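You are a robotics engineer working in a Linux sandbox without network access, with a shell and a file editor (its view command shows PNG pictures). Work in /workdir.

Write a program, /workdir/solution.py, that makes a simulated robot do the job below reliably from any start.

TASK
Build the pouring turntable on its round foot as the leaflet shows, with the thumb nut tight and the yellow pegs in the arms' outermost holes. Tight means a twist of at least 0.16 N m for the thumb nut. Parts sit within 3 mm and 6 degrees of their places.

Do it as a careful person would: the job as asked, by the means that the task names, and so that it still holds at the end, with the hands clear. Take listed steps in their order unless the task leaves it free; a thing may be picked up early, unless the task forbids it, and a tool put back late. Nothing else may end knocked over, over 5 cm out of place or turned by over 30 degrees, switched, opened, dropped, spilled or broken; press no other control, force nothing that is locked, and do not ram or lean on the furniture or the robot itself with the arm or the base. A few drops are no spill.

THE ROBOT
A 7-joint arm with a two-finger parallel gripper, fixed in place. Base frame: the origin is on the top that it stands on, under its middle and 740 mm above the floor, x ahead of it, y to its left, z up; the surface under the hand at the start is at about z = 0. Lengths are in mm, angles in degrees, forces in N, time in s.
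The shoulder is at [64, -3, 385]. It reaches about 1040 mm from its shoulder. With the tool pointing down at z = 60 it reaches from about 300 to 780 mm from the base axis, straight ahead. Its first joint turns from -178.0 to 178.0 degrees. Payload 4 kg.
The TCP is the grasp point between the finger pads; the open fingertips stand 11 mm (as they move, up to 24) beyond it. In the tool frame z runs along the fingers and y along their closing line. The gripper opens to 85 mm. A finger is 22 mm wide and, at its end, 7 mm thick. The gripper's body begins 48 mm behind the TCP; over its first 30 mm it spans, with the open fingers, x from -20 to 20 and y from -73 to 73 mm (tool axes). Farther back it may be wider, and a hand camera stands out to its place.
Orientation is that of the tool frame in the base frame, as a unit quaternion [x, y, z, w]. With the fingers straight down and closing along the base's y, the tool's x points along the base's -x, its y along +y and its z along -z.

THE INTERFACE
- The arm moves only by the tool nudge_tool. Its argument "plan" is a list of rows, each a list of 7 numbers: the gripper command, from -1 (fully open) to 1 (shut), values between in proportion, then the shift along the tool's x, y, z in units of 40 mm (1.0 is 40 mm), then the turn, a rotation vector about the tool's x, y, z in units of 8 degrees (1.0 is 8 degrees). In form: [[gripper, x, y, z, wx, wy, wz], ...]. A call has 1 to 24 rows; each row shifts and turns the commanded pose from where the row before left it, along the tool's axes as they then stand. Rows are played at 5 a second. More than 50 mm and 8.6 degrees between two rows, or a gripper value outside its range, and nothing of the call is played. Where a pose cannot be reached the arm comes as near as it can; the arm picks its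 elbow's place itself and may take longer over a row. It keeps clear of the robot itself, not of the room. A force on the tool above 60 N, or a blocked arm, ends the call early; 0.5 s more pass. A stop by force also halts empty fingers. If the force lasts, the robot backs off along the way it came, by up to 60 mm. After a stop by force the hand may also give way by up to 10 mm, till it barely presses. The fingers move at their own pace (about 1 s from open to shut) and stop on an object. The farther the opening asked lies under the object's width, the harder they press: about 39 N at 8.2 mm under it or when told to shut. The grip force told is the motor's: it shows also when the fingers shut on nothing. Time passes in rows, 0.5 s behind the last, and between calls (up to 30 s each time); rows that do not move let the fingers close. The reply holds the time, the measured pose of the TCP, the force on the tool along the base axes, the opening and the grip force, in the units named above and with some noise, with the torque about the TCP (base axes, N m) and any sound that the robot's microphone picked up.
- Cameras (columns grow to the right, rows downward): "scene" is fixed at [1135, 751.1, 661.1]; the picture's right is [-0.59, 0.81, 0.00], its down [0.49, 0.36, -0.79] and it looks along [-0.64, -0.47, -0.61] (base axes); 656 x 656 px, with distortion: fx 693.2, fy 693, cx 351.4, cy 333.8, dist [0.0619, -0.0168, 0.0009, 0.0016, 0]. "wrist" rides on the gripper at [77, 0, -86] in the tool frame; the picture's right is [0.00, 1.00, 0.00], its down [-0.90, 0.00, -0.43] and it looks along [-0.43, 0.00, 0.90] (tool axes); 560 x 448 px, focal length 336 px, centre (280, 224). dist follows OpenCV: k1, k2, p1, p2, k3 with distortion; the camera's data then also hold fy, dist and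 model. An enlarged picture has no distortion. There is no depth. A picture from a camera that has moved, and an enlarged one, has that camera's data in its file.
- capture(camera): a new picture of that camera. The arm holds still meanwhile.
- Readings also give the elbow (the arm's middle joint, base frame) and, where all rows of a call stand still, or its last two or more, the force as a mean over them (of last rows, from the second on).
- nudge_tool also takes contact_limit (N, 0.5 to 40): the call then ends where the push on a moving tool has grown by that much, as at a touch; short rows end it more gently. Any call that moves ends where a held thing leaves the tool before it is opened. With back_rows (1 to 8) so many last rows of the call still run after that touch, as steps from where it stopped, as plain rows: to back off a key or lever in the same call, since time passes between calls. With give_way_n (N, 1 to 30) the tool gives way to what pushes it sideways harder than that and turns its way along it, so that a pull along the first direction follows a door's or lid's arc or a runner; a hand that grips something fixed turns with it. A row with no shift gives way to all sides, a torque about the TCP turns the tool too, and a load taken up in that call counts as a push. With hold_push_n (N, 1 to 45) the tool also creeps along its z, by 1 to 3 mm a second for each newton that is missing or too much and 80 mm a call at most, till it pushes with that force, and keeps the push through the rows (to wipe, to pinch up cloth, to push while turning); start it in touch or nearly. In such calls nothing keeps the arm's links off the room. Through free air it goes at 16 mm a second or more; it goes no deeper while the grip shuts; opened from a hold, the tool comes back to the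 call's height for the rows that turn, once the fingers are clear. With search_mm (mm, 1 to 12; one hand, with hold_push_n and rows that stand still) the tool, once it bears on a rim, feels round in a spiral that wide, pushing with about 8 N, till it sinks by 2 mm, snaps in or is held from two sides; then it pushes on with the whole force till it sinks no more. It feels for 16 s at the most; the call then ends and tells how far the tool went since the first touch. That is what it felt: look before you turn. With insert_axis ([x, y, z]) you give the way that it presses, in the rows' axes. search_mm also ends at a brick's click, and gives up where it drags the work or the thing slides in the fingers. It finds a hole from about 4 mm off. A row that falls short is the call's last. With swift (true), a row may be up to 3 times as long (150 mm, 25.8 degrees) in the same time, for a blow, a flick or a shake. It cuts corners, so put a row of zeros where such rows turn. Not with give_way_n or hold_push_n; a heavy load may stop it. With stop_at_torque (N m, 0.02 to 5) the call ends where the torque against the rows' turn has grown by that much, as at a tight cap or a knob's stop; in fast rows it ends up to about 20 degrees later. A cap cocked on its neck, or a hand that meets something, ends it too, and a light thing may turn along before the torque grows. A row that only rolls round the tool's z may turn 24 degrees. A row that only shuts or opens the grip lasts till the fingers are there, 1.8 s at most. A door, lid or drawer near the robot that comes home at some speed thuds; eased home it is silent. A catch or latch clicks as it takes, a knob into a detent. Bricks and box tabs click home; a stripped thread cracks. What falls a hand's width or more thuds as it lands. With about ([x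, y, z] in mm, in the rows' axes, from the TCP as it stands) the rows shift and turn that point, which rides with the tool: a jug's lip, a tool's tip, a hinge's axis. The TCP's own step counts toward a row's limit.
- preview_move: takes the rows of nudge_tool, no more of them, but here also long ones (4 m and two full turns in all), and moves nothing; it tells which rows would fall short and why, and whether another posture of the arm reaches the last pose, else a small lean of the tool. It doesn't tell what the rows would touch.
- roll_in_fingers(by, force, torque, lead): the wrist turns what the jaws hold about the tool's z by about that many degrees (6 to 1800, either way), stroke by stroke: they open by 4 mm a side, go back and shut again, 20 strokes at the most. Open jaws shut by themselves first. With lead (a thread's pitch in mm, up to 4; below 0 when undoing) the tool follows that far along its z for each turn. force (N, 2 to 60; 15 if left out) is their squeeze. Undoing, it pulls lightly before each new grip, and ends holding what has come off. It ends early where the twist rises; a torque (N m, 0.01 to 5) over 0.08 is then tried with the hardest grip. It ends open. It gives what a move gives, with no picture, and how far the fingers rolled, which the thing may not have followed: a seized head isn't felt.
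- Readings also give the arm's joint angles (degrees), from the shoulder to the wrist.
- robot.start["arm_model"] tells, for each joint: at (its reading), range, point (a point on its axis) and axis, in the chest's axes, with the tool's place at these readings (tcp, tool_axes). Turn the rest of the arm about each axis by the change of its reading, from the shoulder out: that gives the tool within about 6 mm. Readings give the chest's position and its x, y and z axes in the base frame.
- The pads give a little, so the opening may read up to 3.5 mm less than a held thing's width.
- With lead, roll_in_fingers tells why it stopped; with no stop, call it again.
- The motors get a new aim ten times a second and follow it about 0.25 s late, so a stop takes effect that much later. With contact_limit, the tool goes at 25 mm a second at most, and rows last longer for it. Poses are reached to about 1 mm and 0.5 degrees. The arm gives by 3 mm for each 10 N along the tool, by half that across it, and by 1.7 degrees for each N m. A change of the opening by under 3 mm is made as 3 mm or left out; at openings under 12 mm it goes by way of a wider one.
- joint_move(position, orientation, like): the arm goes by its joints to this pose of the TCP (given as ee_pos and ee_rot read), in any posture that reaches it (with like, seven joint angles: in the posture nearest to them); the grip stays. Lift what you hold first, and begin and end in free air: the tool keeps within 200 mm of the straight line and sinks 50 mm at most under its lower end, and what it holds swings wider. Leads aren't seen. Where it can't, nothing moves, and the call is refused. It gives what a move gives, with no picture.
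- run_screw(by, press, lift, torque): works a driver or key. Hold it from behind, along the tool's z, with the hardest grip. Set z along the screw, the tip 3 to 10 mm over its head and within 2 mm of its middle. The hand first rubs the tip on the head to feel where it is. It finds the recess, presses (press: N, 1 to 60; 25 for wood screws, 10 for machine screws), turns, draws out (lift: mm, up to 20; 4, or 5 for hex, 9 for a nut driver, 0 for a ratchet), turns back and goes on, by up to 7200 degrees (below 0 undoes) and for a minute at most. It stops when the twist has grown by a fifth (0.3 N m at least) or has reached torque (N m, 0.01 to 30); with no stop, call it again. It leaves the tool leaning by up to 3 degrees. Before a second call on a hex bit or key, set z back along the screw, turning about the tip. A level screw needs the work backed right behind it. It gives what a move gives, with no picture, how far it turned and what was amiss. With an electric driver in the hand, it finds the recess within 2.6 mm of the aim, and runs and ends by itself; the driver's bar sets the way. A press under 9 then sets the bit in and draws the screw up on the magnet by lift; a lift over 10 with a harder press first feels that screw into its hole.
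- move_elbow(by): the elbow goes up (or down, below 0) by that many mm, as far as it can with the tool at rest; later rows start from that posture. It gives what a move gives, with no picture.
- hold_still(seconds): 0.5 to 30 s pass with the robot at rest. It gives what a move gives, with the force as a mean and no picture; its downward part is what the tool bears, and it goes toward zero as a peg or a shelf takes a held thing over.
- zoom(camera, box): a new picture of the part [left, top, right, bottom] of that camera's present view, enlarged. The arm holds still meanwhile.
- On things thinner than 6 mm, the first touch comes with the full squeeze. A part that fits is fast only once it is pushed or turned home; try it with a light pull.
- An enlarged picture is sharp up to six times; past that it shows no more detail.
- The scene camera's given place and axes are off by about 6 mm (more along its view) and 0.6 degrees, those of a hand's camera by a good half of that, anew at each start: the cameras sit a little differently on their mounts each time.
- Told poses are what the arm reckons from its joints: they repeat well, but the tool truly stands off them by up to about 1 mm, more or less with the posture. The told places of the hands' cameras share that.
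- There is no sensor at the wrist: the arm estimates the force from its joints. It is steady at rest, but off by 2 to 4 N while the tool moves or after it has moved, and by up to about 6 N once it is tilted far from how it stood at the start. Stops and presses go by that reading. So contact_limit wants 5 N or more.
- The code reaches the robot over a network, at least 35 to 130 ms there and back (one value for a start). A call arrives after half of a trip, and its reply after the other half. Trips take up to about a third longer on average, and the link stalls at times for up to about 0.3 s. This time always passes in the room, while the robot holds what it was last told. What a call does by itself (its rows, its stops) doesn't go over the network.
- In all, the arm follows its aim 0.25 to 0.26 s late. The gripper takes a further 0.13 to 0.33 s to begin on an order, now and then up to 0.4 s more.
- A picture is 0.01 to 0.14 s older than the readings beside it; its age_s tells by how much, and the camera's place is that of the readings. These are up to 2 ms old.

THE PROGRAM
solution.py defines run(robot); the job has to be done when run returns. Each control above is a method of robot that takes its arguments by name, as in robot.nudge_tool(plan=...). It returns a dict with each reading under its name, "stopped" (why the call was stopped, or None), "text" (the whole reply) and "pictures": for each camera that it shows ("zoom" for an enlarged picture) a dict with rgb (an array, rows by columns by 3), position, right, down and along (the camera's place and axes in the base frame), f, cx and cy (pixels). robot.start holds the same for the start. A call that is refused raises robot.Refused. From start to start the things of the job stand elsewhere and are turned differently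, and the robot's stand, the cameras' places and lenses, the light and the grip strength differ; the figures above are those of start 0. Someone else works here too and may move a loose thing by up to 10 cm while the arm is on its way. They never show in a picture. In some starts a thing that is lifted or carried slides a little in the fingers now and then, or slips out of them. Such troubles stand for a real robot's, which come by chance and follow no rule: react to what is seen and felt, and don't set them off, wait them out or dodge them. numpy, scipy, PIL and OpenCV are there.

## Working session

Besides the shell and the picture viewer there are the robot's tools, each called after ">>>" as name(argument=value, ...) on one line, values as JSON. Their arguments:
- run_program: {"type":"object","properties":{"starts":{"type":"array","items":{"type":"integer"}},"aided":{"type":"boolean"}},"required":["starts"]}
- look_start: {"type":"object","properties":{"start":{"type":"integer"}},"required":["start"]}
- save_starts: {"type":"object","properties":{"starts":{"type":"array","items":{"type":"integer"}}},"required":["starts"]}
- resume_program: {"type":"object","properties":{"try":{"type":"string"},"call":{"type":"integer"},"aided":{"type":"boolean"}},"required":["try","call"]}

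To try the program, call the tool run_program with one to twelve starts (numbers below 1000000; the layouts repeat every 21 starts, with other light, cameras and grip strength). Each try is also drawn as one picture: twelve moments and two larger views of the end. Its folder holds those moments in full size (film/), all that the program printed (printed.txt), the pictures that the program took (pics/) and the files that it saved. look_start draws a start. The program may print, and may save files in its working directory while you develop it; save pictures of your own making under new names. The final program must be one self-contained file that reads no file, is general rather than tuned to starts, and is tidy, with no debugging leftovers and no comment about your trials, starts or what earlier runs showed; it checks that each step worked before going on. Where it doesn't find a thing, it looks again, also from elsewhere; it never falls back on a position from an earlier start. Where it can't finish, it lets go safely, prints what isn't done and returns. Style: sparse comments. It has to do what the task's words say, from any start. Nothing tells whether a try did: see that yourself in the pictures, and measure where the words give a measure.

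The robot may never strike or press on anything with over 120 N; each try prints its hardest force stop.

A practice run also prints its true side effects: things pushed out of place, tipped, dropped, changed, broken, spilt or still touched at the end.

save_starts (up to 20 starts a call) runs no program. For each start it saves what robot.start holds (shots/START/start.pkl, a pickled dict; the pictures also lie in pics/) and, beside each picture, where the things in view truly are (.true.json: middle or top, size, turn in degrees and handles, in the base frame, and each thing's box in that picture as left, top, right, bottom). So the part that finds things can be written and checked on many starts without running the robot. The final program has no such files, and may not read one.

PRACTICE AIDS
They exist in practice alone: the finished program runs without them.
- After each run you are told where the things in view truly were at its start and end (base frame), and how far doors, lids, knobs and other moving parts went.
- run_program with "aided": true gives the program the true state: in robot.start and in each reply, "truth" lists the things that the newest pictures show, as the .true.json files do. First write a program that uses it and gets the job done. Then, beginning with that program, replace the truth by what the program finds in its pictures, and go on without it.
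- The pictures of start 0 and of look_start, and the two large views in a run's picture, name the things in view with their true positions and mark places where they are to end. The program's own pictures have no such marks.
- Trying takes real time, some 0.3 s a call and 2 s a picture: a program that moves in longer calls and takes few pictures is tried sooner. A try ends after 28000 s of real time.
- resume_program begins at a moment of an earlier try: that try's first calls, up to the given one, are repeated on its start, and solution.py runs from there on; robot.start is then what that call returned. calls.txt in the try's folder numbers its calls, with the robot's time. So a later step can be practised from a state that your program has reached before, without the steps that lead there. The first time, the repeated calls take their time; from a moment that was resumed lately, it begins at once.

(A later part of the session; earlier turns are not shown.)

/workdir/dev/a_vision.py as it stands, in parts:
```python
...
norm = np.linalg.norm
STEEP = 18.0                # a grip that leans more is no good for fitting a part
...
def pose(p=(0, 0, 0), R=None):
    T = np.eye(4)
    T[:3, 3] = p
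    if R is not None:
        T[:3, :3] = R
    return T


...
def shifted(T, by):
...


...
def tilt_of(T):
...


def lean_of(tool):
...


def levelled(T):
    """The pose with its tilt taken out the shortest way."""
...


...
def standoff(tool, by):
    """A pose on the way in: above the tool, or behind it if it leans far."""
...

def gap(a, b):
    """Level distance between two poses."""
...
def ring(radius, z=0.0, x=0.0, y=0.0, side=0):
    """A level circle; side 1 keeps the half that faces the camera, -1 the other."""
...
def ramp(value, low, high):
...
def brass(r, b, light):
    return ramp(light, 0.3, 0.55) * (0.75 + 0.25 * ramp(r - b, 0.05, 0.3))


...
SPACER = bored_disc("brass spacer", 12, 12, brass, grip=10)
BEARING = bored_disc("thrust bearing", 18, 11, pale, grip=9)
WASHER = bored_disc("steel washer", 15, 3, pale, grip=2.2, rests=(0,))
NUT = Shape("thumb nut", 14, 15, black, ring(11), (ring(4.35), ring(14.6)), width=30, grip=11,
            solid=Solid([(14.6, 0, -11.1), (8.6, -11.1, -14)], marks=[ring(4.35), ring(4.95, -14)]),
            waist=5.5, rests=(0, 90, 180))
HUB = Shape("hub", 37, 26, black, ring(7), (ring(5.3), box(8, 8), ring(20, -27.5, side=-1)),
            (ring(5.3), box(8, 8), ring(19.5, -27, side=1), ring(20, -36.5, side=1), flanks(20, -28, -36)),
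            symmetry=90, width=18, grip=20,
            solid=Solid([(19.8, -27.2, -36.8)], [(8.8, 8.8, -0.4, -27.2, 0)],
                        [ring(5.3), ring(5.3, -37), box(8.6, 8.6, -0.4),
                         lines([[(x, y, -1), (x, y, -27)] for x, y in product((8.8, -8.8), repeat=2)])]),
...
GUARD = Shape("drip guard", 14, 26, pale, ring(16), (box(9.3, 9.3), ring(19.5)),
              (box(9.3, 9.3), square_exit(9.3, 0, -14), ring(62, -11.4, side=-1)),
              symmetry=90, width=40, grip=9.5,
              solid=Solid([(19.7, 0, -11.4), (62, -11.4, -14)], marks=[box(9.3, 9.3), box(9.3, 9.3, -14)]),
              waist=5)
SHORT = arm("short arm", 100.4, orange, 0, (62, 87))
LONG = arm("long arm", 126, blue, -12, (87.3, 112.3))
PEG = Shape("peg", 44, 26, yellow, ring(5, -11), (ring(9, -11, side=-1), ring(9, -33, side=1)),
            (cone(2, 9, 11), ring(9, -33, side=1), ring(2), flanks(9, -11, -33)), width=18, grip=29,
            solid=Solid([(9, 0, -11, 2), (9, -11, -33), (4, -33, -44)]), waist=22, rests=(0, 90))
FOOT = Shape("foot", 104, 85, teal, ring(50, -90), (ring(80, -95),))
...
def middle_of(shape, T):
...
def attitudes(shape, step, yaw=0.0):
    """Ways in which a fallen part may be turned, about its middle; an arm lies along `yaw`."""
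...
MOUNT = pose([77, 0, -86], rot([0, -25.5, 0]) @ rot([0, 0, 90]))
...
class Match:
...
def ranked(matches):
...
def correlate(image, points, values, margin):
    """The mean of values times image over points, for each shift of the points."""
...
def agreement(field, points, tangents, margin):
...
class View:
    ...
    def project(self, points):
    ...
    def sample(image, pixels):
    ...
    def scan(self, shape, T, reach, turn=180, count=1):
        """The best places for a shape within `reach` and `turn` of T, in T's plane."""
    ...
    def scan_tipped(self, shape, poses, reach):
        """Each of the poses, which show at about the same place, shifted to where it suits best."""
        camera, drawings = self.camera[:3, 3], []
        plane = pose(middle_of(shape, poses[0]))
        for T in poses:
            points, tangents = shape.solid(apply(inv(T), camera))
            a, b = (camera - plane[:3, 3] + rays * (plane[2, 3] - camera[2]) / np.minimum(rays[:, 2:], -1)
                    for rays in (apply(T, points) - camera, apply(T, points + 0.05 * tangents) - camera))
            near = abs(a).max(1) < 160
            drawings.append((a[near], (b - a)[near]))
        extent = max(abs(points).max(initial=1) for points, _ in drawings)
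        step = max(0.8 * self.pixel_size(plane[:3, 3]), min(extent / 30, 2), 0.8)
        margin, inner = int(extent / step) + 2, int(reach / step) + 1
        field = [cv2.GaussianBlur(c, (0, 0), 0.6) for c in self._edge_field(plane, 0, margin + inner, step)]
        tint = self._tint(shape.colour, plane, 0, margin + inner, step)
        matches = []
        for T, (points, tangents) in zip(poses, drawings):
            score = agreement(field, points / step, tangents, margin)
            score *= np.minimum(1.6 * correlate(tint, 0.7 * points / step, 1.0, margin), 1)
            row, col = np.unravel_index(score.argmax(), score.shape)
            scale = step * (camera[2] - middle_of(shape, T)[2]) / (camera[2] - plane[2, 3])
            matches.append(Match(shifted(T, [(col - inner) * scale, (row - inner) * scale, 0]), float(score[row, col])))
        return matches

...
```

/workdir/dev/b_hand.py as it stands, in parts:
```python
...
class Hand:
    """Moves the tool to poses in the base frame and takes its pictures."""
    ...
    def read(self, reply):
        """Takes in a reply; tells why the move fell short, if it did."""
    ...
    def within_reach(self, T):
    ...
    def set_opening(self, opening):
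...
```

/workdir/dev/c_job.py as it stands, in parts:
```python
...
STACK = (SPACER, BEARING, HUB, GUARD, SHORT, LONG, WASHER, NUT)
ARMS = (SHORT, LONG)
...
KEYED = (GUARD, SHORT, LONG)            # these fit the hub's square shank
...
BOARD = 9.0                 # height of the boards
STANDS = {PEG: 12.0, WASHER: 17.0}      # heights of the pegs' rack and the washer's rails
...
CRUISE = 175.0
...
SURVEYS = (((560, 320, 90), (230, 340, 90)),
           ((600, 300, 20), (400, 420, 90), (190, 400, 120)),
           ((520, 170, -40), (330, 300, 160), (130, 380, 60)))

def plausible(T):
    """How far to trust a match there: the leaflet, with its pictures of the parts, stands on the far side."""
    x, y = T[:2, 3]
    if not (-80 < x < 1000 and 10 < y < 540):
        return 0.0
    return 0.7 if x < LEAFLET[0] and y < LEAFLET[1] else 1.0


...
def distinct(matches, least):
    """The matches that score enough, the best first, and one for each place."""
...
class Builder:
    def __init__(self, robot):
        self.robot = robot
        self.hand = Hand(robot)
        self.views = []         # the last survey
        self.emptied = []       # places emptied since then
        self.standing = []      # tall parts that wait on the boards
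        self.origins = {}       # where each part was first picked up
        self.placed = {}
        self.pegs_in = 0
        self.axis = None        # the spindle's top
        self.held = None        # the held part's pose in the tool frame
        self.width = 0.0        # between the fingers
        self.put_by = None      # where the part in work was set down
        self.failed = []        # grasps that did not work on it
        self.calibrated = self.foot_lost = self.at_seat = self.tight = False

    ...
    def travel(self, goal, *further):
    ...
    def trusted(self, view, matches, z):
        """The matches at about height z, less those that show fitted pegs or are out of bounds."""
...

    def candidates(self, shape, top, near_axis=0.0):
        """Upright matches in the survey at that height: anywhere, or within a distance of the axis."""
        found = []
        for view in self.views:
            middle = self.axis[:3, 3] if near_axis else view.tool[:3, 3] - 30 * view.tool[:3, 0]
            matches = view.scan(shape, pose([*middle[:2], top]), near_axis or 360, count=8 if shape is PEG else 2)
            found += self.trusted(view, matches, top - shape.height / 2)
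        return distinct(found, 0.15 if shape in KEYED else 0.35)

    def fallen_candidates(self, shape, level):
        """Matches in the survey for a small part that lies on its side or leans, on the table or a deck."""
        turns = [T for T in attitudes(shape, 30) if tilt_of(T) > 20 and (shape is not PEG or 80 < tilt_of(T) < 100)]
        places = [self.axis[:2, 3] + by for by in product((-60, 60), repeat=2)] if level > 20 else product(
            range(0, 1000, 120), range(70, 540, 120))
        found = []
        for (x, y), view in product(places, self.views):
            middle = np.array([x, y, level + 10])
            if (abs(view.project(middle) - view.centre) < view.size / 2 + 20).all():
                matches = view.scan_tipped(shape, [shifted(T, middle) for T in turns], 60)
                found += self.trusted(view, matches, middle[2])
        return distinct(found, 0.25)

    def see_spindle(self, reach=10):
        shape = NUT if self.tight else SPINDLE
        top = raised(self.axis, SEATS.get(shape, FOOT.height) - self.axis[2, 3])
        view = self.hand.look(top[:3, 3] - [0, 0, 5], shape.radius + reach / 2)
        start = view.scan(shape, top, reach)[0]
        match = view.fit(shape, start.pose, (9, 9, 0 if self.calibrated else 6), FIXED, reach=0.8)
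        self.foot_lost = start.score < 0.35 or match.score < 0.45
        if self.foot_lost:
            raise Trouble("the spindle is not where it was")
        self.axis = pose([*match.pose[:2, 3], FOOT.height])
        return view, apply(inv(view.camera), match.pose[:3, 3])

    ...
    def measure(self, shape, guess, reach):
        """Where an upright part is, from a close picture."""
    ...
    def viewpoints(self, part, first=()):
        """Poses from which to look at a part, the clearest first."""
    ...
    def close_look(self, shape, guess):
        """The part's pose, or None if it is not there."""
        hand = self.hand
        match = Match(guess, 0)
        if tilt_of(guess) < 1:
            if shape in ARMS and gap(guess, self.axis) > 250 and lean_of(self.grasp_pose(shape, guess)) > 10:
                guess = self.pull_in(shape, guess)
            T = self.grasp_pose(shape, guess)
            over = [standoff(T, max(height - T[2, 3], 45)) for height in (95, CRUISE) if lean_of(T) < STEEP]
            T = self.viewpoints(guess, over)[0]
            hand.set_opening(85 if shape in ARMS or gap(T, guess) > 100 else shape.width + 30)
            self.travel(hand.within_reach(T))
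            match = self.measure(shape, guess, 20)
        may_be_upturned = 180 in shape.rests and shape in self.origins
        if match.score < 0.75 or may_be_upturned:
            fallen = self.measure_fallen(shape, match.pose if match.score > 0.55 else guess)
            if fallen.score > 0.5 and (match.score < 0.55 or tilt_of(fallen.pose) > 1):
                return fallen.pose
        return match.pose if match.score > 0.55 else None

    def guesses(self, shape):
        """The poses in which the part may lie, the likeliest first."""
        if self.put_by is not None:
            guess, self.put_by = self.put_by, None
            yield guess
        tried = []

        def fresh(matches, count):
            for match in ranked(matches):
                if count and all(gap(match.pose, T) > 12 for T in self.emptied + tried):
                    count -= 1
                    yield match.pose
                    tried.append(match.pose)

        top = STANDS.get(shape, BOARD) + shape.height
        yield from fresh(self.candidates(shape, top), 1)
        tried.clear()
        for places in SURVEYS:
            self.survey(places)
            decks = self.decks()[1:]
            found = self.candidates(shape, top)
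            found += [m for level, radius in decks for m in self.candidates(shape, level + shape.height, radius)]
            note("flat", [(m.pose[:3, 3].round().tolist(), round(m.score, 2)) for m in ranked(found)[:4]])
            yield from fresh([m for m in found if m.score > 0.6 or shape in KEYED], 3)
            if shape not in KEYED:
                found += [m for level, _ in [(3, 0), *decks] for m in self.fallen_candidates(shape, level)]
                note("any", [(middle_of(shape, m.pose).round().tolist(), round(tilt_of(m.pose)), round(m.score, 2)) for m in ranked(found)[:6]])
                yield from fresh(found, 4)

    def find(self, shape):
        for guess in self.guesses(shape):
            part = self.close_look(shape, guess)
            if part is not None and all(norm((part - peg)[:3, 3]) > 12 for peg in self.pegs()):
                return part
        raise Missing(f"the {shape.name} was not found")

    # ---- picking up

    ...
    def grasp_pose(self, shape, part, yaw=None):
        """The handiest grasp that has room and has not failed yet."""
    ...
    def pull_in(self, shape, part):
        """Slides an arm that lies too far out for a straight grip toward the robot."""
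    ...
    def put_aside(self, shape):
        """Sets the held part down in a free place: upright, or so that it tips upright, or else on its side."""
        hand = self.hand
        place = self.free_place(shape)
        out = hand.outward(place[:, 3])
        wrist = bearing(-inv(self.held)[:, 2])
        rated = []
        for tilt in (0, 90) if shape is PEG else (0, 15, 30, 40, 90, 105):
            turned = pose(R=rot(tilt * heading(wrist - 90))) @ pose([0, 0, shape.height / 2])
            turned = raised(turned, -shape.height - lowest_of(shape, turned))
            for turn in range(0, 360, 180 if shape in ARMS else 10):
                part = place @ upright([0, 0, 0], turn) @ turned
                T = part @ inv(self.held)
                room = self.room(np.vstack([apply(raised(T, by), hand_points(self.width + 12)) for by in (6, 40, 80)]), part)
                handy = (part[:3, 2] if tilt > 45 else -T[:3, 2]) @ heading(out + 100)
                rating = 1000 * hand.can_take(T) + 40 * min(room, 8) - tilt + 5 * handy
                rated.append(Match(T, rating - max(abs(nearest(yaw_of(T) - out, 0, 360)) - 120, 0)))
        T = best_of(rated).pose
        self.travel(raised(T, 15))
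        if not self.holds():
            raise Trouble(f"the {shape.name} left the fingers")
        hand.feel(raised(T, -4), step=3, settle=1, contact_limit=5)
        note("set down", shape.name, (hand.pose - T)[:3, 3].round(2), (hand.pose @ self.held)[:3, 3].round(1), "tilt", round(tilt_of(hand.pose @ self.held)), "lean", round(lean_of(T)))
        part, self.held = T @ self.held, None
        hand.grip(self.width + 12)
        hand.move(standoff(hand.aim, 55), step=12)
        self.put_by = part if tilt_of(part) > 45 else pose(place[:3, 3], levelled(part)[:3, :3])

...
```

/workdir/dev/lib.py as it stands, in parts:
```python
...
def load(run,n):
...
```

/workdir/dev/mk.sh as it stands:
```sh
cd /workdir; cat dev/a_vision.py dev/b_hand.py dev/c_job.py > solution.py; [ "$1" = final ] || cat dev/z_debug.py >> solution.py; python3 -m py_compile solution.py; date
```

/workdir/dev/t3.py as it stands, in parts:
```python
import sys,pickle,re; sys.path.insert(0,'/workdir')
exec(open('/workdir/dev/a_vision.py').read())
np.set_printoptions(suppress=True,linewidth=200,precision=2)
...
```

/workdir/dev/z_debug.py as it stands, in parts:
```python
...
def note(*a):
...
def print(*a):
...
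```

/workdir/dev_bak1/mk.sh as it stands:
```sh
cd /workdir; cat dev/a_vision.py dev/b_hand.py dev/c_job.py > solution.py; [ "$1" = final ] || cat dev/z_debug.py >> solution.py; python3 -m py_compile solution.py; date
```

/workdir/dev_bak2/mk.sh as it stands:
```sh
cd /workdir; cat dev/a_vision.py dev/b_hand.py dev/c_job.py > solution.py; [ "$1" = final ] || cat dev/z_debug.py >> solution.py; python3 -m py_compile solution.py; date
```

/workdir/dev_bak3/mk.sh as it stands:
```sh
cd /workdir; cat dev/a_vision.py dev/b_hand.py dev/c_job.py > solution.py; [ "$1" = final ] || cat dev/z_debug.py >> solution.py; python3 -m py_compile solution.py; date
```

```bash
cd /workdir; cat > dev/t17.py <<'EOF'
exec(open('/workdir/dev/lib.py').read())
import time,os
SH={s.name:s for s in STACK+(PEG,FOOT)}
def builder(run,k):
    d,h,t=pickle.load(open(f'/workdir/runs/{run}/state_{k}.pkl','rb'))
    hand=Hand.__new__(Hand); hand.__dict__.update(h)
    b=Builder.__new__(Builder); b.__dict__.update(d); b.hand=hand; b.put_by=None; b.standing=d.get('standing',[])
    for k in ('origins','placed'): setattr(b,k,{SH[n]:T for n,T in d[k].items() if n in SH})
    return b
def drops(pat):
    for f in sorted(glob.glob(f'/workdir/runs/{pat}/log.txt')):
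        run=f.split('/')[-2]; k=0
        for l in open(f):
            m=re.match(r'\* ==== install .* state_(\d+)',l)
            if m: k=int(m[1])
            m=re.match(r'\* DROP (.*?) \d row.*axis \[(.*?)\] truth (.*) next v (\d+)',l)
            if m: yield run,k,SH[m[1]],[float(x) for x in m[2].split()],eval(m[3]),int(m[4])
if __name__=='__main__':
  for run,k,sh,ax,tr,n in drops(sys.argv[1]):
    tr=[t for t in tr if not (sh is PEG and t[2]<20)]
    if tr and all(min(t[2],180-t[2])<12 for t in tr) : continue
    b=builder(run,k); b.axis=pose([*ax,104]); 
    while abs(load(run,n).tool[2,3]-325)>2: n+=1
    b.views=[load(run,n),load(run,n+1)]
    t=time.time(); flat=b.candidates(sh,STANDS.get(sh,BOARD)+sh.height)
    fal=b.fallen_candidates(sh,3) if sh not in KEYED else []
    def show(ms): return ' '.join(('**' if any(norm(middle_of(sh,m.pose)[:2]-x[0][:2])<22 for x in tr) else '')+f'({middle_of(sh,m.pose)[0]:.0f},{middle_of(sh,m.pose)[1]:.0f})@{tilt_of(m.pose):.0f}={m.score:.2f}' for m in ms)
    print(run,n,sh.name,[(x[0],x[2]) for x in tr],f't={time.time()-t:.1f}','\n   flat',show(flat[:4]),'\n   fallen',show(fal[:7]))
EOF
python3 dev/t17.py '021_*'; grep -n 'PRINT\|^\*' runs/020_start19/log.txt | head -8; grep -n "t=.*noise" runs/020_start19/log.txt | sed -n '8,16p' | cut -c1-40
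```

```text
021_start1 16 thrust bearing [([252.0, 330.0, 12.0], 25)] t=2.6 
   flat **(258,331)@0=0.75 (109,423)@0=0.66 
   fallen **(252,329)@30=0.78 (256,208)@90=0.67 (435,203)@60=0.65 (853,156)@60=0.65 (419,350)@60=0.64 (246,453)@90=0.61 (-18,354)@60=0.58
021_start1 35 thrust bearing [([310.0, 238.0, 17.0], 90)] t=2.6 
   flat (109,424)@0=0.71 **(307,247)@0=0.55 
   fallen **(311,238)@90=0.68 (238,240)@90=0.67 (853,157)@60=0.65 (419,351)@60=0.63 (437,203)@60=0.63 (247,412)@90=0.63 (-2,259)@60=0.60
021_start2 10 brass spacer [] t=2.2 
   flat (306,241)@0=0.96 (743,256)@0=0.63 (142,421)@0=0.59 
   fallen (306,239)@30=0.85 (649,324)@30=0.60 (868,147)@60=0.59 (310,232)@90=0.59 (368,335)@90=0.58 (813,402)@90=0.58 (443,338)@90=0.57
021_start2 36 thrust bearing [] t=2.6 
   flat (287,272)@0=0.98 (142,419)@0=0.71 (366,223)@0=0.50 
   fallen (288,269)@30=0.88 (252,181)@60=0.63 (612,390)@90=0.63 (438,340)@90=0.62 (606,118)@60=0.60 (371,336)@90=0.59 (866,155)@60=0.59
021_start3 45 short arm [([633.0, 180.0, 11.0], 19)] t=1.0 
   flat **(633,181)@0=0.82 (635,147)@0=0.43 
   fallen 
021_start3 76 long arm [([570.0, 105.0, 49.0], 160)] t=0.6 
   flat (569,81)@0=0.29 (603,69)@0=0.24 
   fallen 
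021_start4 52 steel washer [([277.0, 302.0, 8.0], 27)] t=1.5 
   flat **(283,304)@0=0.87 
   fallen **(279,303)@60=0.84 (562,131)@60=0.83 (498,185)@60=0.82 (426,251)@60=0.80 (209,213)@60=0.76 (244,231)@60=0.71 (369,237)@60=0.71
021_start4 128 steel washer [([314.0, 245.0, 8.0], 155)] t=1.5 
   flat **(310,248)@0=0.93 
   fallen (560,131)@60=0.85 (503,183)@60=0.83 **(312,244)@60=0.83 (426,251)@60=0.80 (210,213)@60=0.77 (301,185)@60=0.72 (366,203)@60=0.70
021_start4 162 thumb nut [] t=4.7 
   flat (310,200)@0=0.60 
   fallen (314,199)@30=0.68 (261,209)@60=0.57 (441,175)@30=0.56 (360,184)@30=0.55 (433,251)@120=0.54 (421,308)@90=0.53 (52,161)@120=0.53
021_start5 57 peg [([288.0, 150.0, 9.0], 90)] t=1.6 
   flat (647,312)@0=0.83 (651,252)@0=0.81 (644,372)@0=0.80 
   fallen **(291,151)@90=0.42 **(291,151)@90=0.39 (660,228)@90=0.37 (645,369)@90=0.36 (657,240)@90=0.36 (649,307)@90=0.36 (657,249)@90=0.35
021_start5 63 peg [([405.0, 74.0, 9.0], 90), ([288.0, 150.0, 9.0], 90)] t=1.7 
   flat (650,251)@0=0.85 (645,371)@0=0.80 
   fallen **(291,151)@90=0.43 (660,228)@90=0.40 **(291,151)@90=0.39 (645,369)@90=0.37 (655,244)@90=0.36 (655,245)@90=0.35 (657,249)@90=0.35
021_start5 69 peg [([405.0, 74.0, 9.0], 90), ([454.0, 161.0, 9.0], 90), ([288.0, 150.0, 9.0], 90)] t=1.6 
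   flat (645,372)@0=0.79 (469,180)@0=0.38 
   fallen **(291,151)@90=0.43 **(291,151)@90=0.40 (645,369)@90=0.38 (649,370)@90=0.34 (647,370)@90=0.32 **(455,164)@90=0.28 **(455,161)@90=0.28
021_start5 79 peg [([404.0, 72.0, 9.0], 90), ([301.0, 126.0, 9.0], 90), ([339.0, 110.0, 9.0], 90)] t=1.7 
   flat (645,372)@0=0.79 **(297,147)@0=0.61 (331,133)@0=0.44 
   fallen **(300,130)@90=0.44 (647,370)@90=0.36 (650,370)@90=0.34 **(338,114)@90=0.32 (647,370)@90=0.32 **(300,129)@90=0.31 (649,369)@90=0.25
021_start5 89 peg [([404.0, 72.0, 9.0], 90), ([288.0, 196.0, 9.0], 90), ([339.0, 110.0, 9.0], 90)] t=1.6 
   flat (645,372)@0=0.80 (332,133)@0=0.49 
   fallen **(291,195)@90=0.44 **(291,195)@90=0.41 (645,370)@90=0.39 **(338,114)@90=0.37 (650,370)@90=0.34 (646,370)@90=0.32 **(339,114)@90=0.28
021_start5 99 peg [([404.0, 72.0, 9.0], 90), ([400.0, 163.0, 9.0], 90), ([313.0, 110.0, 9.0], 90)] t=1.7 
   flat (645,372)@0=0.79 (309,133)@0=0.61 
   fallen **(398,166)@90=0.40 (645,369)@90=0.37 (649,370)@90=0.36 **(400,166)@90=0.36 **(312,115)@90=0.32 (647,370)@90=0.32 (649,370)@90=0.29
2:* ==== install brass spacer state_0.pkl t 0.0
37:* calibration [ -1.43  -0.27  -3.35   0.14  -0.03   0.01 434.5  231.39 103.99] [-0.  -0.1  1.1  0.3  0.3 -0.7 -0.4  0.2  0.2  0.1 -0.4 -0.1]
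54:* picked brass spacer 22.9 [ 0.32 -0.42  0.85] lean 0.0 bend 19.5 part [209.3 412.4  21. ]
57:PRINT brass spacer: the hand did not get there (stopped in row 13: the held thing left the tool; the commanded pose is now the measured one)
135:PRINT brass spacer: the brass spacer was not found
181:* placed brass spacer [-0.01  0.08 51.85] 0.23 [0.63 0.02 0.04]
255:PRINT brass spacer: the brass spacer was not found
301:* placed brass spacer [ 0.02  0.02 52.02] 0.24 [0.65 0.04 0.04]
46:  [v8 t=26.6 real=25 off=[ 0.32 -0.64
61:  [v9 t=40.7 real=41 off=[ 0.1  -0.73
63:  [v10 t=43.7 real=44 off=[ 0.13 -0.5
67:  [v11 t=48.4 real=48 off=[-0.15 -0.7
75:  [v12 t=51.4 real=51 off=[ 0.11 -0.6
80:  [v13 t=56.4 real=56 off=[-0.05 -0.9
85:  [v14 t=60.4 real=60 off=[ 0.25 -0.4
87:  [v15 t=63.4 real=63 off=[-0.27 -0.3
89:  [v16 t=65.9 real=65 off=[-0.12 -0.5
```

```bash
cd /workdir; python3 - <<'EOF'
p='dev/a_vision.py'; s=open(p).read()
a='''            score = agreement(field, points / step, tangents, margin)
            score *= np.minimum(1.6 * correlate(tint, 0.7 * points / step, 1.0, margin), 1)
'''
b='''            doubled = np.exp(2j * np.arctan2(tangents[:, 1], tangents[:, 0]))
            lengthwise = (doubled * doubled.sum().conj()).real > 0
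            score = np.minimum(1.6 * correlate(tint, 0.7 * points / step, 1.0, margin), 1)
            for some in (lengthwise, ~lengthwise):
                score *= np.sqrt(np.maximum(agreement(field, points[some] / step, tangents[some], margin), 0.02))
'''
assert a in s; s=s.replace(a,b); open(p,'w').write(s)
p='dev/c_job.py'; s=open(p).read()
a='''                matches = view.scan_tipped(shape, [shifted(T, middle) for T in turns], 60)
'''
b='''                matches = [Match(pose(middle_of(shape, m.pose) + [0, 0, shape.height / 2]), m.score)
                           for m in view.scan_tipped(shape, [shifted(T, middle) for T in turns], 60)]
'''
assert a in s; s=s.replace(a,b); open(p,'w').write(s)
EOF
cat >> dev/t17.py <<'EOF'
  if len(sys.argv)>2:
    b=builder('020_start19',0); b.axis=pose([434.5,231.4,104]); sh=SPACER; tr=[]
    for ns in ((9,10),(14,15,16)):
        b.views=[load('020_start19',n) for n in ns]
        print('   flat',show(b.candidates(sh,21)[:4]),'\n   fallen',show(b.fallen_candidates(sh,3)[:7]))
EOF
python3 dev/t17.py '021_*' x; grep -h -i "spacer" runs/020_start19/printed.txt | tail -5; ls runs/020_start19 | grep -v '^[vo][0-9]'
```

```text
021_start1 16 thrust bearing [([252.0, 330.0, 12.0], 25)] t=3.5 
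   flat **(258,331)@0=0.75 (109,423)@0=0.66 
   fallen **(252,329)@0=0.75 (31,404)@0=0.53 (108,421)@0=0.52 (77,264)@0=0.43 (204,183)@0=0.40 (501,250)@0=0.37 (435,250)@0=0.35
021_start1 35 thrust bearing [([310.0, 238.0, 17.0], 90)] t=3.6 
   flat (109,424)@0=0.71 **(307,247)@0=0.55 
   fallen **(311,238)@0=0.68 (107,422)@0=0.54 (60,264)@0=0.54 (30,412)@0=0.50 **(321,250)@0=0.42 (501,251)@0=0.39 (420,228)@0=0.37
021_start2 10 brass spacer [] t=3.0 
   flat (306,241)@0=0.96 (743,256)@0=0.63 (142,421)@0=0.59 
   fallen (308,241)@0=0.85 (649,324)@0=0.59 (139,420)@0=0.53 (77,264)@0=0.53 (817,378)@0=0.52 (661,199)@0=0.49 (831,257)@0=0.48
021_start2 36 thrust bearing [] t=3.4 
   flat (287,272)@0=0.98 (142,419)@0=0.71 (366,223)@0=0.50 
   fallen (288,269)@0=0.88 (141,417)@0=0.55 (76,270)@0=0.50 (300,279)@0=0.44 (449,226)@0=0.39 (813,380)@0=0.37 (456,241)@0=0.35
021_start3 45 short arm [([633.0, 180.0, 11.0], 19)] t=1.0 
   flat **(633,181)@0=0.82 (635,147)@0=0.43 
   fallen 
021_start3 76 long arm [([570.0, 105.0, 49.0], 160)] t=0.7 
   flat (569,81)@0=0.29 (603,69)@0=0.24 
   fallen 
021_start4 52 steel washer [([277.0, 302.0, 8.0], 27)] t=2.0 
   flat **(283,304)@0=0.87 
   fallen **(279,303)@0=0.83 (444,174)@0=0.58 (362,180)@0=0.53 (53,402)@0=0.46 (612,117)@0=0.44 (653,404)@0=0.42 (832,119)@0=0.40
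021_start4 128 steel washer [([314.0, 245.0, 8.0], 155)] t=2.0 
   flat **(310,248)@0=0.93 
   fallen **(312,244)@0=0.82 (361,180)@0=0.54 (446,174)@0=0.53 (49,415)@0=0.49 (614,117)@0=0.44 (468,142)@0=0.41 (442,282)@0=0.41
021_start4 162 thumb nut [] t=6.0 
   flat (310,200)@0=0.60 
   fallen (314,197)@0=0.68 (361,183)@0=0.54 (441,176)@0=0.51 (422,284)@0=0.43 (349,268)@0=0.39 (395,236)@0=0.39 (463,205)@0=0.33
021_start5 57 peg [([288.0, 150.0, 9.0], 90)] t=2.0 
   flat (647,312)@0=0.83 (651,252)@0=0.81 (644,372)@0=0.80 
   fallen (660,227)@0=0.36 **(291,151)@0=0.35 (658,246)@0=0.33 (646,371)@0=0.32 (649,308)@0=0.31
021_start5 63 peg [([405.0, 74.0, 9.0], 90), ([288.0, 150.0, 9.0], 90)] t=1.9 
   flat (650,251)@0=0.85 (645,371)@0=0.80 
   fallen (660,227)@0=0.39 **(291,151)@0=0.36 (657,249)@0=0.34 (646,371)@0=0.31
021_start5 69 peg [([405.0, 74.0, 9.0], 90), ([454.0, 161.0, 9.0], 90), ([288.0, 150.0, 9.0], 90)] t=1.9 
   flat (645,372)@0=0.79 (469,180)@0=0.38 
   fallen **(291,151)@0=0.37 (646,371)@0=0.31
021_start5 79 peg [([404.0, 72.0, 9.0], 90), ([301.0, 126.0, 9.0], 90), ([339.0, 110.0, 9.0], 90)] t=2.0 
   flat (645,372)@0=0.79 **(297,147)@0=0.61 (331,133)@0=0.44 
   fallen **(300,130)@0=0.34 (647,371)@0=0.31
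021_start5 89 peg [([404.0, 72.0, 9.0], 90), ([288.0, 196.0, 9.0], 90), ([339.0, 110.0, 9.0], 90)] t=1.9 
   flat (645,372)@0=0.80 (332,133)@0=0.49 
   fallen **(291,197)@0=0.35 **(339,115)@0=0.30 (645,371)@0=0.30
021_start5 99 peg [([404.0, 72.0, 9.0], 90), ([400.0, 163.0, 9.0], 90), ([313.0, 110.0, 9.0], 90)] t=1.9 
   flat (645,372)@0=0.79 (309,133)@0=0.61 
   fallen **(311,113)@0=0.31 (646,371)@0=0.31 **(398,166)@0=0.30
   flat (747,283)@0=0.57 (648,355)@0=0.50 (209,241)@0=0.46 (123,419)@0=0.43 
   fallen (659,289)@0=0.54 (650,354)@0=0.50 (673,167)@0=0.49 (665,228)@0=0.47 (121,420)@0=0.47 (850,170)@0=0.44 (821,405)@0=0.43
   flat (642,354)@0=0.56 (214,238)@0=0.55 (660,234)@0=0.48 (121,418)@0=0.44 
   fallen (660,231)@0=0.59 (119,415)@0=0.59 (595,453)@0=0.58 (643,356)@0=0.52 (216,229)@0=0.47 (56,254)@0=0.42 (202,344)@0=0.41
brass spacer: the hand did not get there (stopped in row 13: the held thing left the tool; the commanded pose is now the measured one)
brass spacer: the brass spacer was not found
brass spacer: the brass spacer was not found
brass spacer: the brass spacer was not found
Not done, still to be fitted: brass spacer, thrust bearing, hub, drip guard, short arm, long arm, steel washer, thumb nut, peg, peg, peg, peg
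calls.txt
film
film.png
log.txt
pics
printed.txt
solution.py
state_0.pkl
```

```bash
cd /workdir; cat > dev/t18.py <<'EOF'
exec(open('/workdir/dev/lib.py').read())
ims=[load('020_start19',n).rgb.astype(np.uint8) for n in (9,10,14,15)]
Image.fromarray(np.vstack([np.hstack(ims[:2]),np.hstack(ims[2:])])).save('dev/m.png')
EOF
python3 dev/t18.py
```

```text
(no output)
```

View /workdir/dev/m.png

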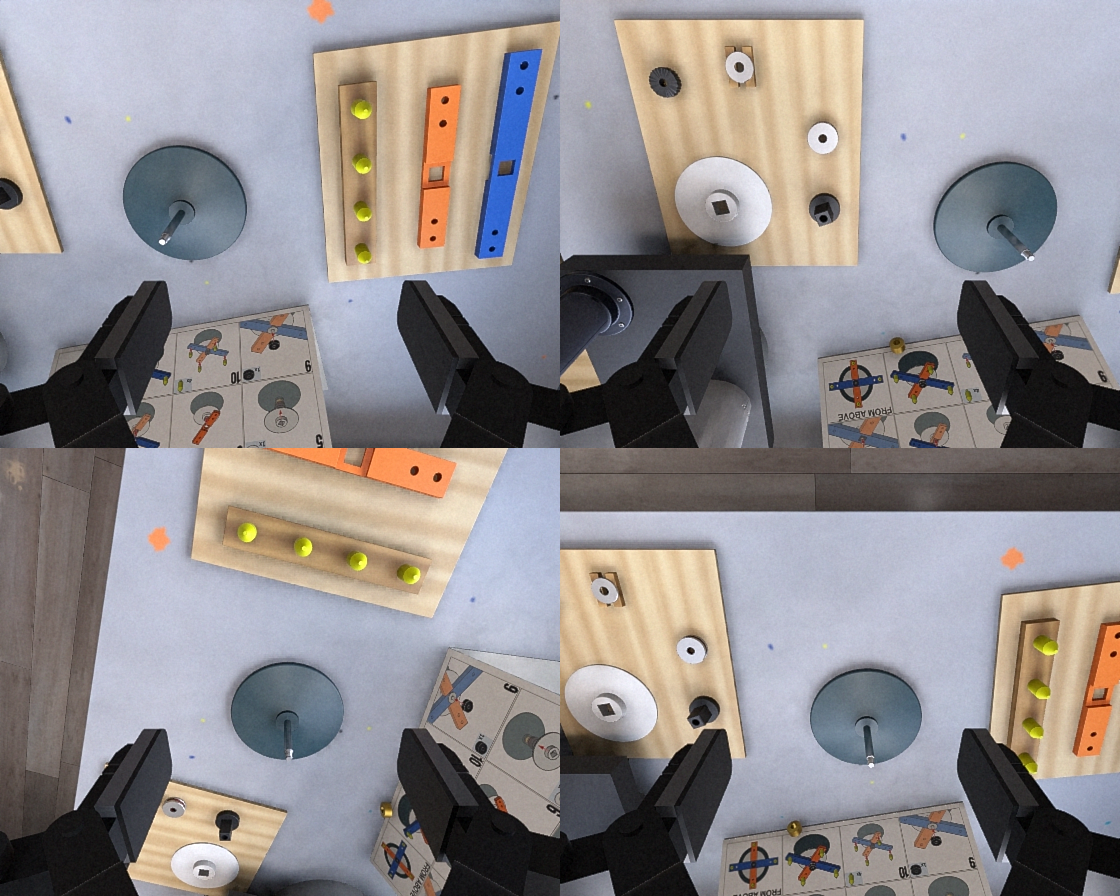

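```bash
cd /workdir; cat > dev/t18.py <<'EOF'
exec(open('/workdir/dev/lib.py').read())
for n,u in ((10,(337,345)),(14,(386,361)),(15,(235,380))):
    v=load('020_start19',n)
    ray=v.camera[:3,:3]@np.r_[(np.array(u)-v.centre)/v.f,1]; p=v.camera[:3,3]+ray*(12-v.camera[2,3])/ray[2]
    ms=ranked(v.scan_tipped(SPACER,[shifted(T,p) for T in attitudes(SPACER,30)],10))
    c=v.rgb[u[1]-6:u[1]+7,u[0]-6:u[0]+7].reshape(-1,3)+6
    print(n,p.round(),[(round(m.score,2),round(tilt_of(m.pose))) for m in ms[:3]], 'r-b',np.percentile(np.log(c[:,0]/c[:,2]),[10,50,90]),'r',np.percentile(np.log(c[:,0]/c[:,1]),[10,50,90]),'light',np.percentile(c.mean(1)/v.light,[10,50,90]))
# flat spacers
for f in sorted(glob.glob('/workdir/runs/02[01]_*/log.txt')):
    run=f.split('/')[-2]
    m=re.search(r'picked brass spacer.*part \[(.*?)\]',open(f).read())
    if not m: continue
    p=np.array([float(x) for x in m[1].split()]); v=load(run,2)
    u=v.project(p+ring(8.5)(np.zeros(3))[0]); c=v.sample(v.rgb,u[None])[0]+6
    print(run,'r-b',np.percentile(np.log(c[:,0]/c[:,2]),[10,50,90]),'r',np.percentile(np.log(c[:,0]/c[:,1]),[10,50,90]),'light',np.percentile(c.mean(1)/v.light,[10,50,90]))
EOF
python3 dev/t18.py
```

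```text
10 [321.  15.  12.] [(0.23, 0), (0.22, 60), (0.22, 90)] r-b [0.64 0.9  1.36] r [0.17 0.21 0.29] light [0.24 0.41 0.61]
14 [323.  15.  12.] [(0.31, 0), (0.29, 60), (0.27, 30)] r-b [0.23 0.75 1.15] r [0.1  0.18 0.26] light [0.33 0.44 1.  ]
15 [323.  16.  12.] [(0.26, 60), (0.25, 90), (0.25, 90)] r-b [0.37 0.88 1.19] r [0.13 0.21 0.28] light [0.29 0.4  0.64]
020_start17 r-b [0.33 0.39 0.83] r [0.1  0.11 0.2 ] light [0.32 0.89 1.08]
020_start18 r-b [0.07 0.29 0.34] r [0.   0.   0.06] light [0.99 1.11 1.2 ]
020_start19 r-b [0.7  0.83 0.93] r [0.12 0.17 0.2 ] light [0.83 0.97 1.04]
020_start21 r-b [0.18 0.28 0.33] r [-0.  0.  0.] light [1.36 1.38 1.42]
020_start22 r-b [0.68 0.86 1.05] r [0.18 0.2  0.22] light [0.64 0.76 0.81]
020_start23 r-b [0.14 0.3  0.37] r [0.02 0.03 0.07] light [1.02 1.16 1.22]
020_start24 r-b [0.51 0.66 0.84] r [0.1  0.14 0.16] light [0.75 1.08 1.21]
020_start25 r-b [0.54 0.65 0.76] r [0.04 0.09 0.15] light [0.82 0.91 0.95]
020_start26 r-b [0.76 0.84 0.97] r [0.13 0.18 0.21] light [0.95 1.07 1.15]
020_start27 r-b [0.33 0.37 0.39] r [0.12 0.13 0.14] light [0.97 0.99 1.06]
020_start28 r-b [0.28 0.35 0.38] r [0.   0.   0.01] light [1.   1.01 1.03]
020_start29 r-b [0.05 0.13 0.3 ] r [-0.  0.  0.] light [1.02 1.07 1.1 ]
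021_start0 r-b [0.28 0.31 0.38] r [0.1  0.11 0.14] light [0.85 0.96 1.04]
021_start1 r-b [0.66 0.79 0.9 ] r [0.14 0.17 0.18] light [0.71 0.92 1.04]
021_start2 r-b [0.66 0.84 0.95] r [0.06 0.12 0.16] light [1.07 1.1  1.17]
021_start3 r-b [0.19 0.26 0.31] r [0.   0.   0.05] light [1.11 1.35 1.39]
021_start4 r-b [0.31 0.38 0.41] r [0.08 0.11 0.12] light [0.88 0.92 1.  ]
021_start5 r-b [0.46 0.51 0.64] r [0.   0.   0.02] light [1.08 1.12 1.13]
```

```bash
cd /workdir; python3 - <<'EOF'
p='dev/a_vision.py'; s=open(p).read()
a="    return ramp(light, 0.3, 0.55) * (0.75 + 0.25 * ramp(r - b, 0.05, 0.3))"
b="    return ramp(light + 0.25 * ramp(r - b, 0.4, 0.8), 0.3, 0.55) * (0.75 + 0.25 * ramp(r - b, 0.05, 0.3))"
assert a in s; s=s.replace(a,b); open(p,'w').write(s)
p='dev/c_job.py'; s=open(p).read()
def rep(a,b):
    global s
    assert s.count(a)==1,(a,s.count(a)); s=s.replace(a,b)
def block(start,end,new):
    global s
    a=s.index(start); b=s.index(end,a); s=s[:a]+new+s[b:]
rep("10 < y < 540","-50 < y < 540")
rep('''           ((520, 170, -40), (330, 300, 160), (130, 380, 60)))''','''           ((540, 200, 90), (330, 220, 90), (130, 380, 60)),
           ((520, 170, -40), (330, 300, 160), (640, 380, 40)))''')
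rep('''        self.views = []         # the last survey
''','''        self.views = []         # the last survey
        self.first_views = []
''')
rep('''        for view in self.views:
            view.camera = view.tool @ MOUNT @ self.hand.mount_error
''','''        self.first_views = self.views
        for view in self.views:
            view.camera = view.tool @ MOUNT @ self.hand.mount_error
''')
block('    def candidates(self','    def see_spindle(','''    def candidates(self, shape, top, near_axis=0.0, views=None):
        """Upright matches in a survey at that height: anywhere, or within a distance of the axis."""
        found = []
        for view in views or self.views:
            middle = self.axis[:3, 3] if near_axis else view.tool[:3, 3] - 30 * view.tool[:3, 0]
            matches = view.scan(shape, pose([*middle[:2], top]), near_axis or 360, count=8 if shape is PEG else 2)
            found += self.trusted(view, matches, top - shape.height / 2)
        return distinct(found, 0.15 if shape in KEYED else 0.35)

    def fallen_candidates(self, shape, level, views):
        """Places in a survey where a small part may lie on its side or lean, on the table or a deck."""
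        turns = [T for T in attitudes(shape, 30) if tilt_of(T) > 20 and (shape is not PEG or 80 < tilt_of(T) < 100)]
        places = product(range(0, 1000, 120), range(10, 540, 120))
        if level > 20:
            places = [self.axis[:2, 3] + by for by in product((-60, 60), repeat=2)]
        found = []
        for (x, y), view in product(places, views):
            middle = np.array([x, y, level + 10])
            if (abs(view.project(middle) - view.centre) < view.size / 2 + 20).all():
                matches = [Match(pose(middle_of(shape, m.pose) + [0, 0, shape.height / 2]), m.score)
                           for m in view.scan_tipped(shape, [shifted(T, middle) for T in turns], 60)]
                found += self.trusted(view, matches, middle[2])
        return distinct(found, 0.15)

''')
block('    def guesses(self','    def find(self','''    def guesses(self, shape):
        """The places where the part may lie, the likeliest first."""
        if self.put_by is not None:
            guess, self.put_by = self.put_by, None
            yield guess
        top = STANDS.get(shape, BOARD) + shape.height
        tried, lookalikes = [], None

        def fresh(matches, count):
            for match in ranked(matches):
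                if count and all(gap(match.pose, T) > 12 for T in self.emptied + tried):
                    count -= 1
                    yield match.pose
                    tried.append(match.pose)

        yield from fresh(self.candidates(shape, top), 1)
        tried.clear()
        for places in SURVEYS:
            self.survey(places)
            decks = self.decks()[1:]
            found = self.candidates(shape, top)
            found += [m for level, radius in decks for m in self.candidates(shape, level + shape.height, radius)]
            note("flat", [(m.pose[:3, 3].round().tolist(), round(m.score, 2)) for m in ranked(found)[:4]])
            if shape in KEYED:
                yield from fresh(found, 3)
                continue
            yield from fresh([m for m in found if m.score > 0.75], 2)
            found += [m for level, _ in [(3, 0), *decks] for m in self.fallen_candidates(shape, level, self.views)]
            if lookalikes is None:
                lookalikes = self.candidates(shape, top, views=self.first_views)
                lookalikes += self.fallen_candidates(shape, 3, self.first_views)
            for match in found:
                match.score -= max((m.score / 2 for m in lookalikes if gap(m.pose, match.pose) < 20), default=0)
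            note("any", [(middle_of(shape, m.pose).round().tolist(), round(m.score, 2)) for m in ranked(found)[:6]])
            yield from fresh(found, 3)

''')
rep('''        match = Match(guess, 0)
        if tilt_of(guess) < 1:
            if shape in ARMS and gap(guess, self.axis) > 250 and lean_of(self.grasp_pose(shape, guess)) > 10:
                guess = self.pull_in(shape, guess)
            T = self.grasp_pose(shape, guess)
            over = [standoff(T, max(height - T[2, 3], 45)) for height in (95, CRUISE) if lean_of(T) < STEEP]
            T = self.viewpoints(guess, over)[0]
            hand.set_opening(85 if shape in ARMS or gap(T, guess) > 100 else shape.width + 30)
            self.travel(hand.within_reach(T))
            match = self.measure(shape, guess, 20)
''','''        if shape in ARMS and gap(guess, self.axis) > 250 and lean_of(self.grasp_pose(shape, guess)) > 10:
            guess = self.pull_in(shape, guess)
        T = self.grasp_pose(shape, guess)
        over = [standoff(T, max(height - T[2, 3], 45)) for height in (95, CRUISE) if lean_of(T) < STEEP]
        T = self.viewpoints(guess, over)[0]
        hand.set_opening(85 if shape in ARMS or gap(T, guess) > 100 else shape.width + 30)
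        self.travel(hand.within_reach(T))
        match = self.measure(shape, guess, 20)
''')
rep('''        self.put_by = part if tilt_of(part) > 45 else pose(place[:3, 3], levelled(part)[:3, :3])''','''        self.put_by = levelled(pose(middle_of(shape, part), part[:3, :3])) @ pose([0, 0, shape.height / 2])''')
open(p,'w').write(s)
EOF
sed -i 's/b.fallen_candidates(sh,3)/b.fallen_candidates(sh,3,b.views)/g' dev/t17.py
cat > dev/t19.py <<'EOF'
exec(open('/workdir/dev/t17.py').read().split("if __name__")[0])
b=builder('020_start19',0); b.axis=pose([434.5,231.4,104]); sh=SPACER; b.first_views=[load('020_start19',n) for n in (1,2)]
sv=iter([(9,10),(14,15,16)])
def survey(p): b.views=[load('020_start19',n) for n in next(sv)]
b.survey=survey; b.views=[]
try:
    for g in b.guesses(sh): print(g[:3,3].round())
except RuntimeError: pass
EOF
python3 dev/t19.py; python3 dev/t18.py | head -3
```

```text
flat [([747.0, 283.0, 21.0], 0.58), ([648.0, 355.0, 21.0], 0.52), ([209.0, 241.0, 21.0], 0.46), ([317.0, 29.0, 21.0], 0.45)]
any [([317.0, 29.0, 15.0], 0.45), ([321.0, 17.0, 13.0], 0.37), ([215.0, 339.0, 13.0], 0.36), ([747.0, 283.0, 15.0], 0.32), ([658.0, 290.0, 13.0], 0.29), ([648.0, 355.0, 15.0], 0.27)]
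[317.  29.  21.]
[321.  17.  19.]
[215. 339.  19.]
flat [([642.0, 354.0, 21.0], 0.56), ([214.0, 238.0, 21.0], 0.55), ([744.0, 282.0, 21.0], 0.5), ([315.0, 31.0, 21.0], 0.47)]
any [([603.0, 447.0, 13.0], 0.55), ([315.0, 31.0, 15.0], 0.47), ([588.0, 453.0, 13.0], 0.41), ([201.0, 340.0, 13.0], 0.4), ([324.0, 16.0, 15.0], 0.4), ([56.0, 254.0, 13.0], 0.4)]
[603. 447.  19.]
[588. 453.  19.]
[201. 340.  19.]
10 [321.  15.  12.] [(0.37, 90), (0.37, 90), (0.35, 30)] r-b [0.64 0.9  1.36] r [0.17 0.21 0.29] light [0.24 0.41 0.61]
14 [323.  15.  12.] [(0.31, 0), (0.29, 60), (0.27, 30)] r-b [0.23 0.75 1.15] r [0.1  0.18 0.26] light [0.33 0.44 1.  ]
15 [323.  16.  12.] [(0.32, 90), (0.32, 90), (0.31, 90)] r-b [0.37 0.88 1.19] r [0.13 0.21 0.28] light [0.29 0.4  0.64]
```

```bash
cd /workdir; sh dev/mk.sh; rm -f dev/cnt/*; cat > dev/drops_cfg.py <<'EOF'
def choose(rng, b):
    import os
    n = len([d for d in os.listdir('/workdir/dev/cnt')]); open(f'/workdir/dev/cnt/{os.getpid()}_{n}', 'w')
    sets = [{SPACER: 5, BEARING: 5}, {HUB: 5, GUARD: 3}, {SHORT: 3, LONG: 3}, {WASHER: 4, NUT: 4}, {PEG: 6}, {BEARING: 3, HUB: 4}]
    return dict(sets[n % len(sets)])
EOF
```

```text
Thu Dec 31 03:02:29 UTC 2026
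```

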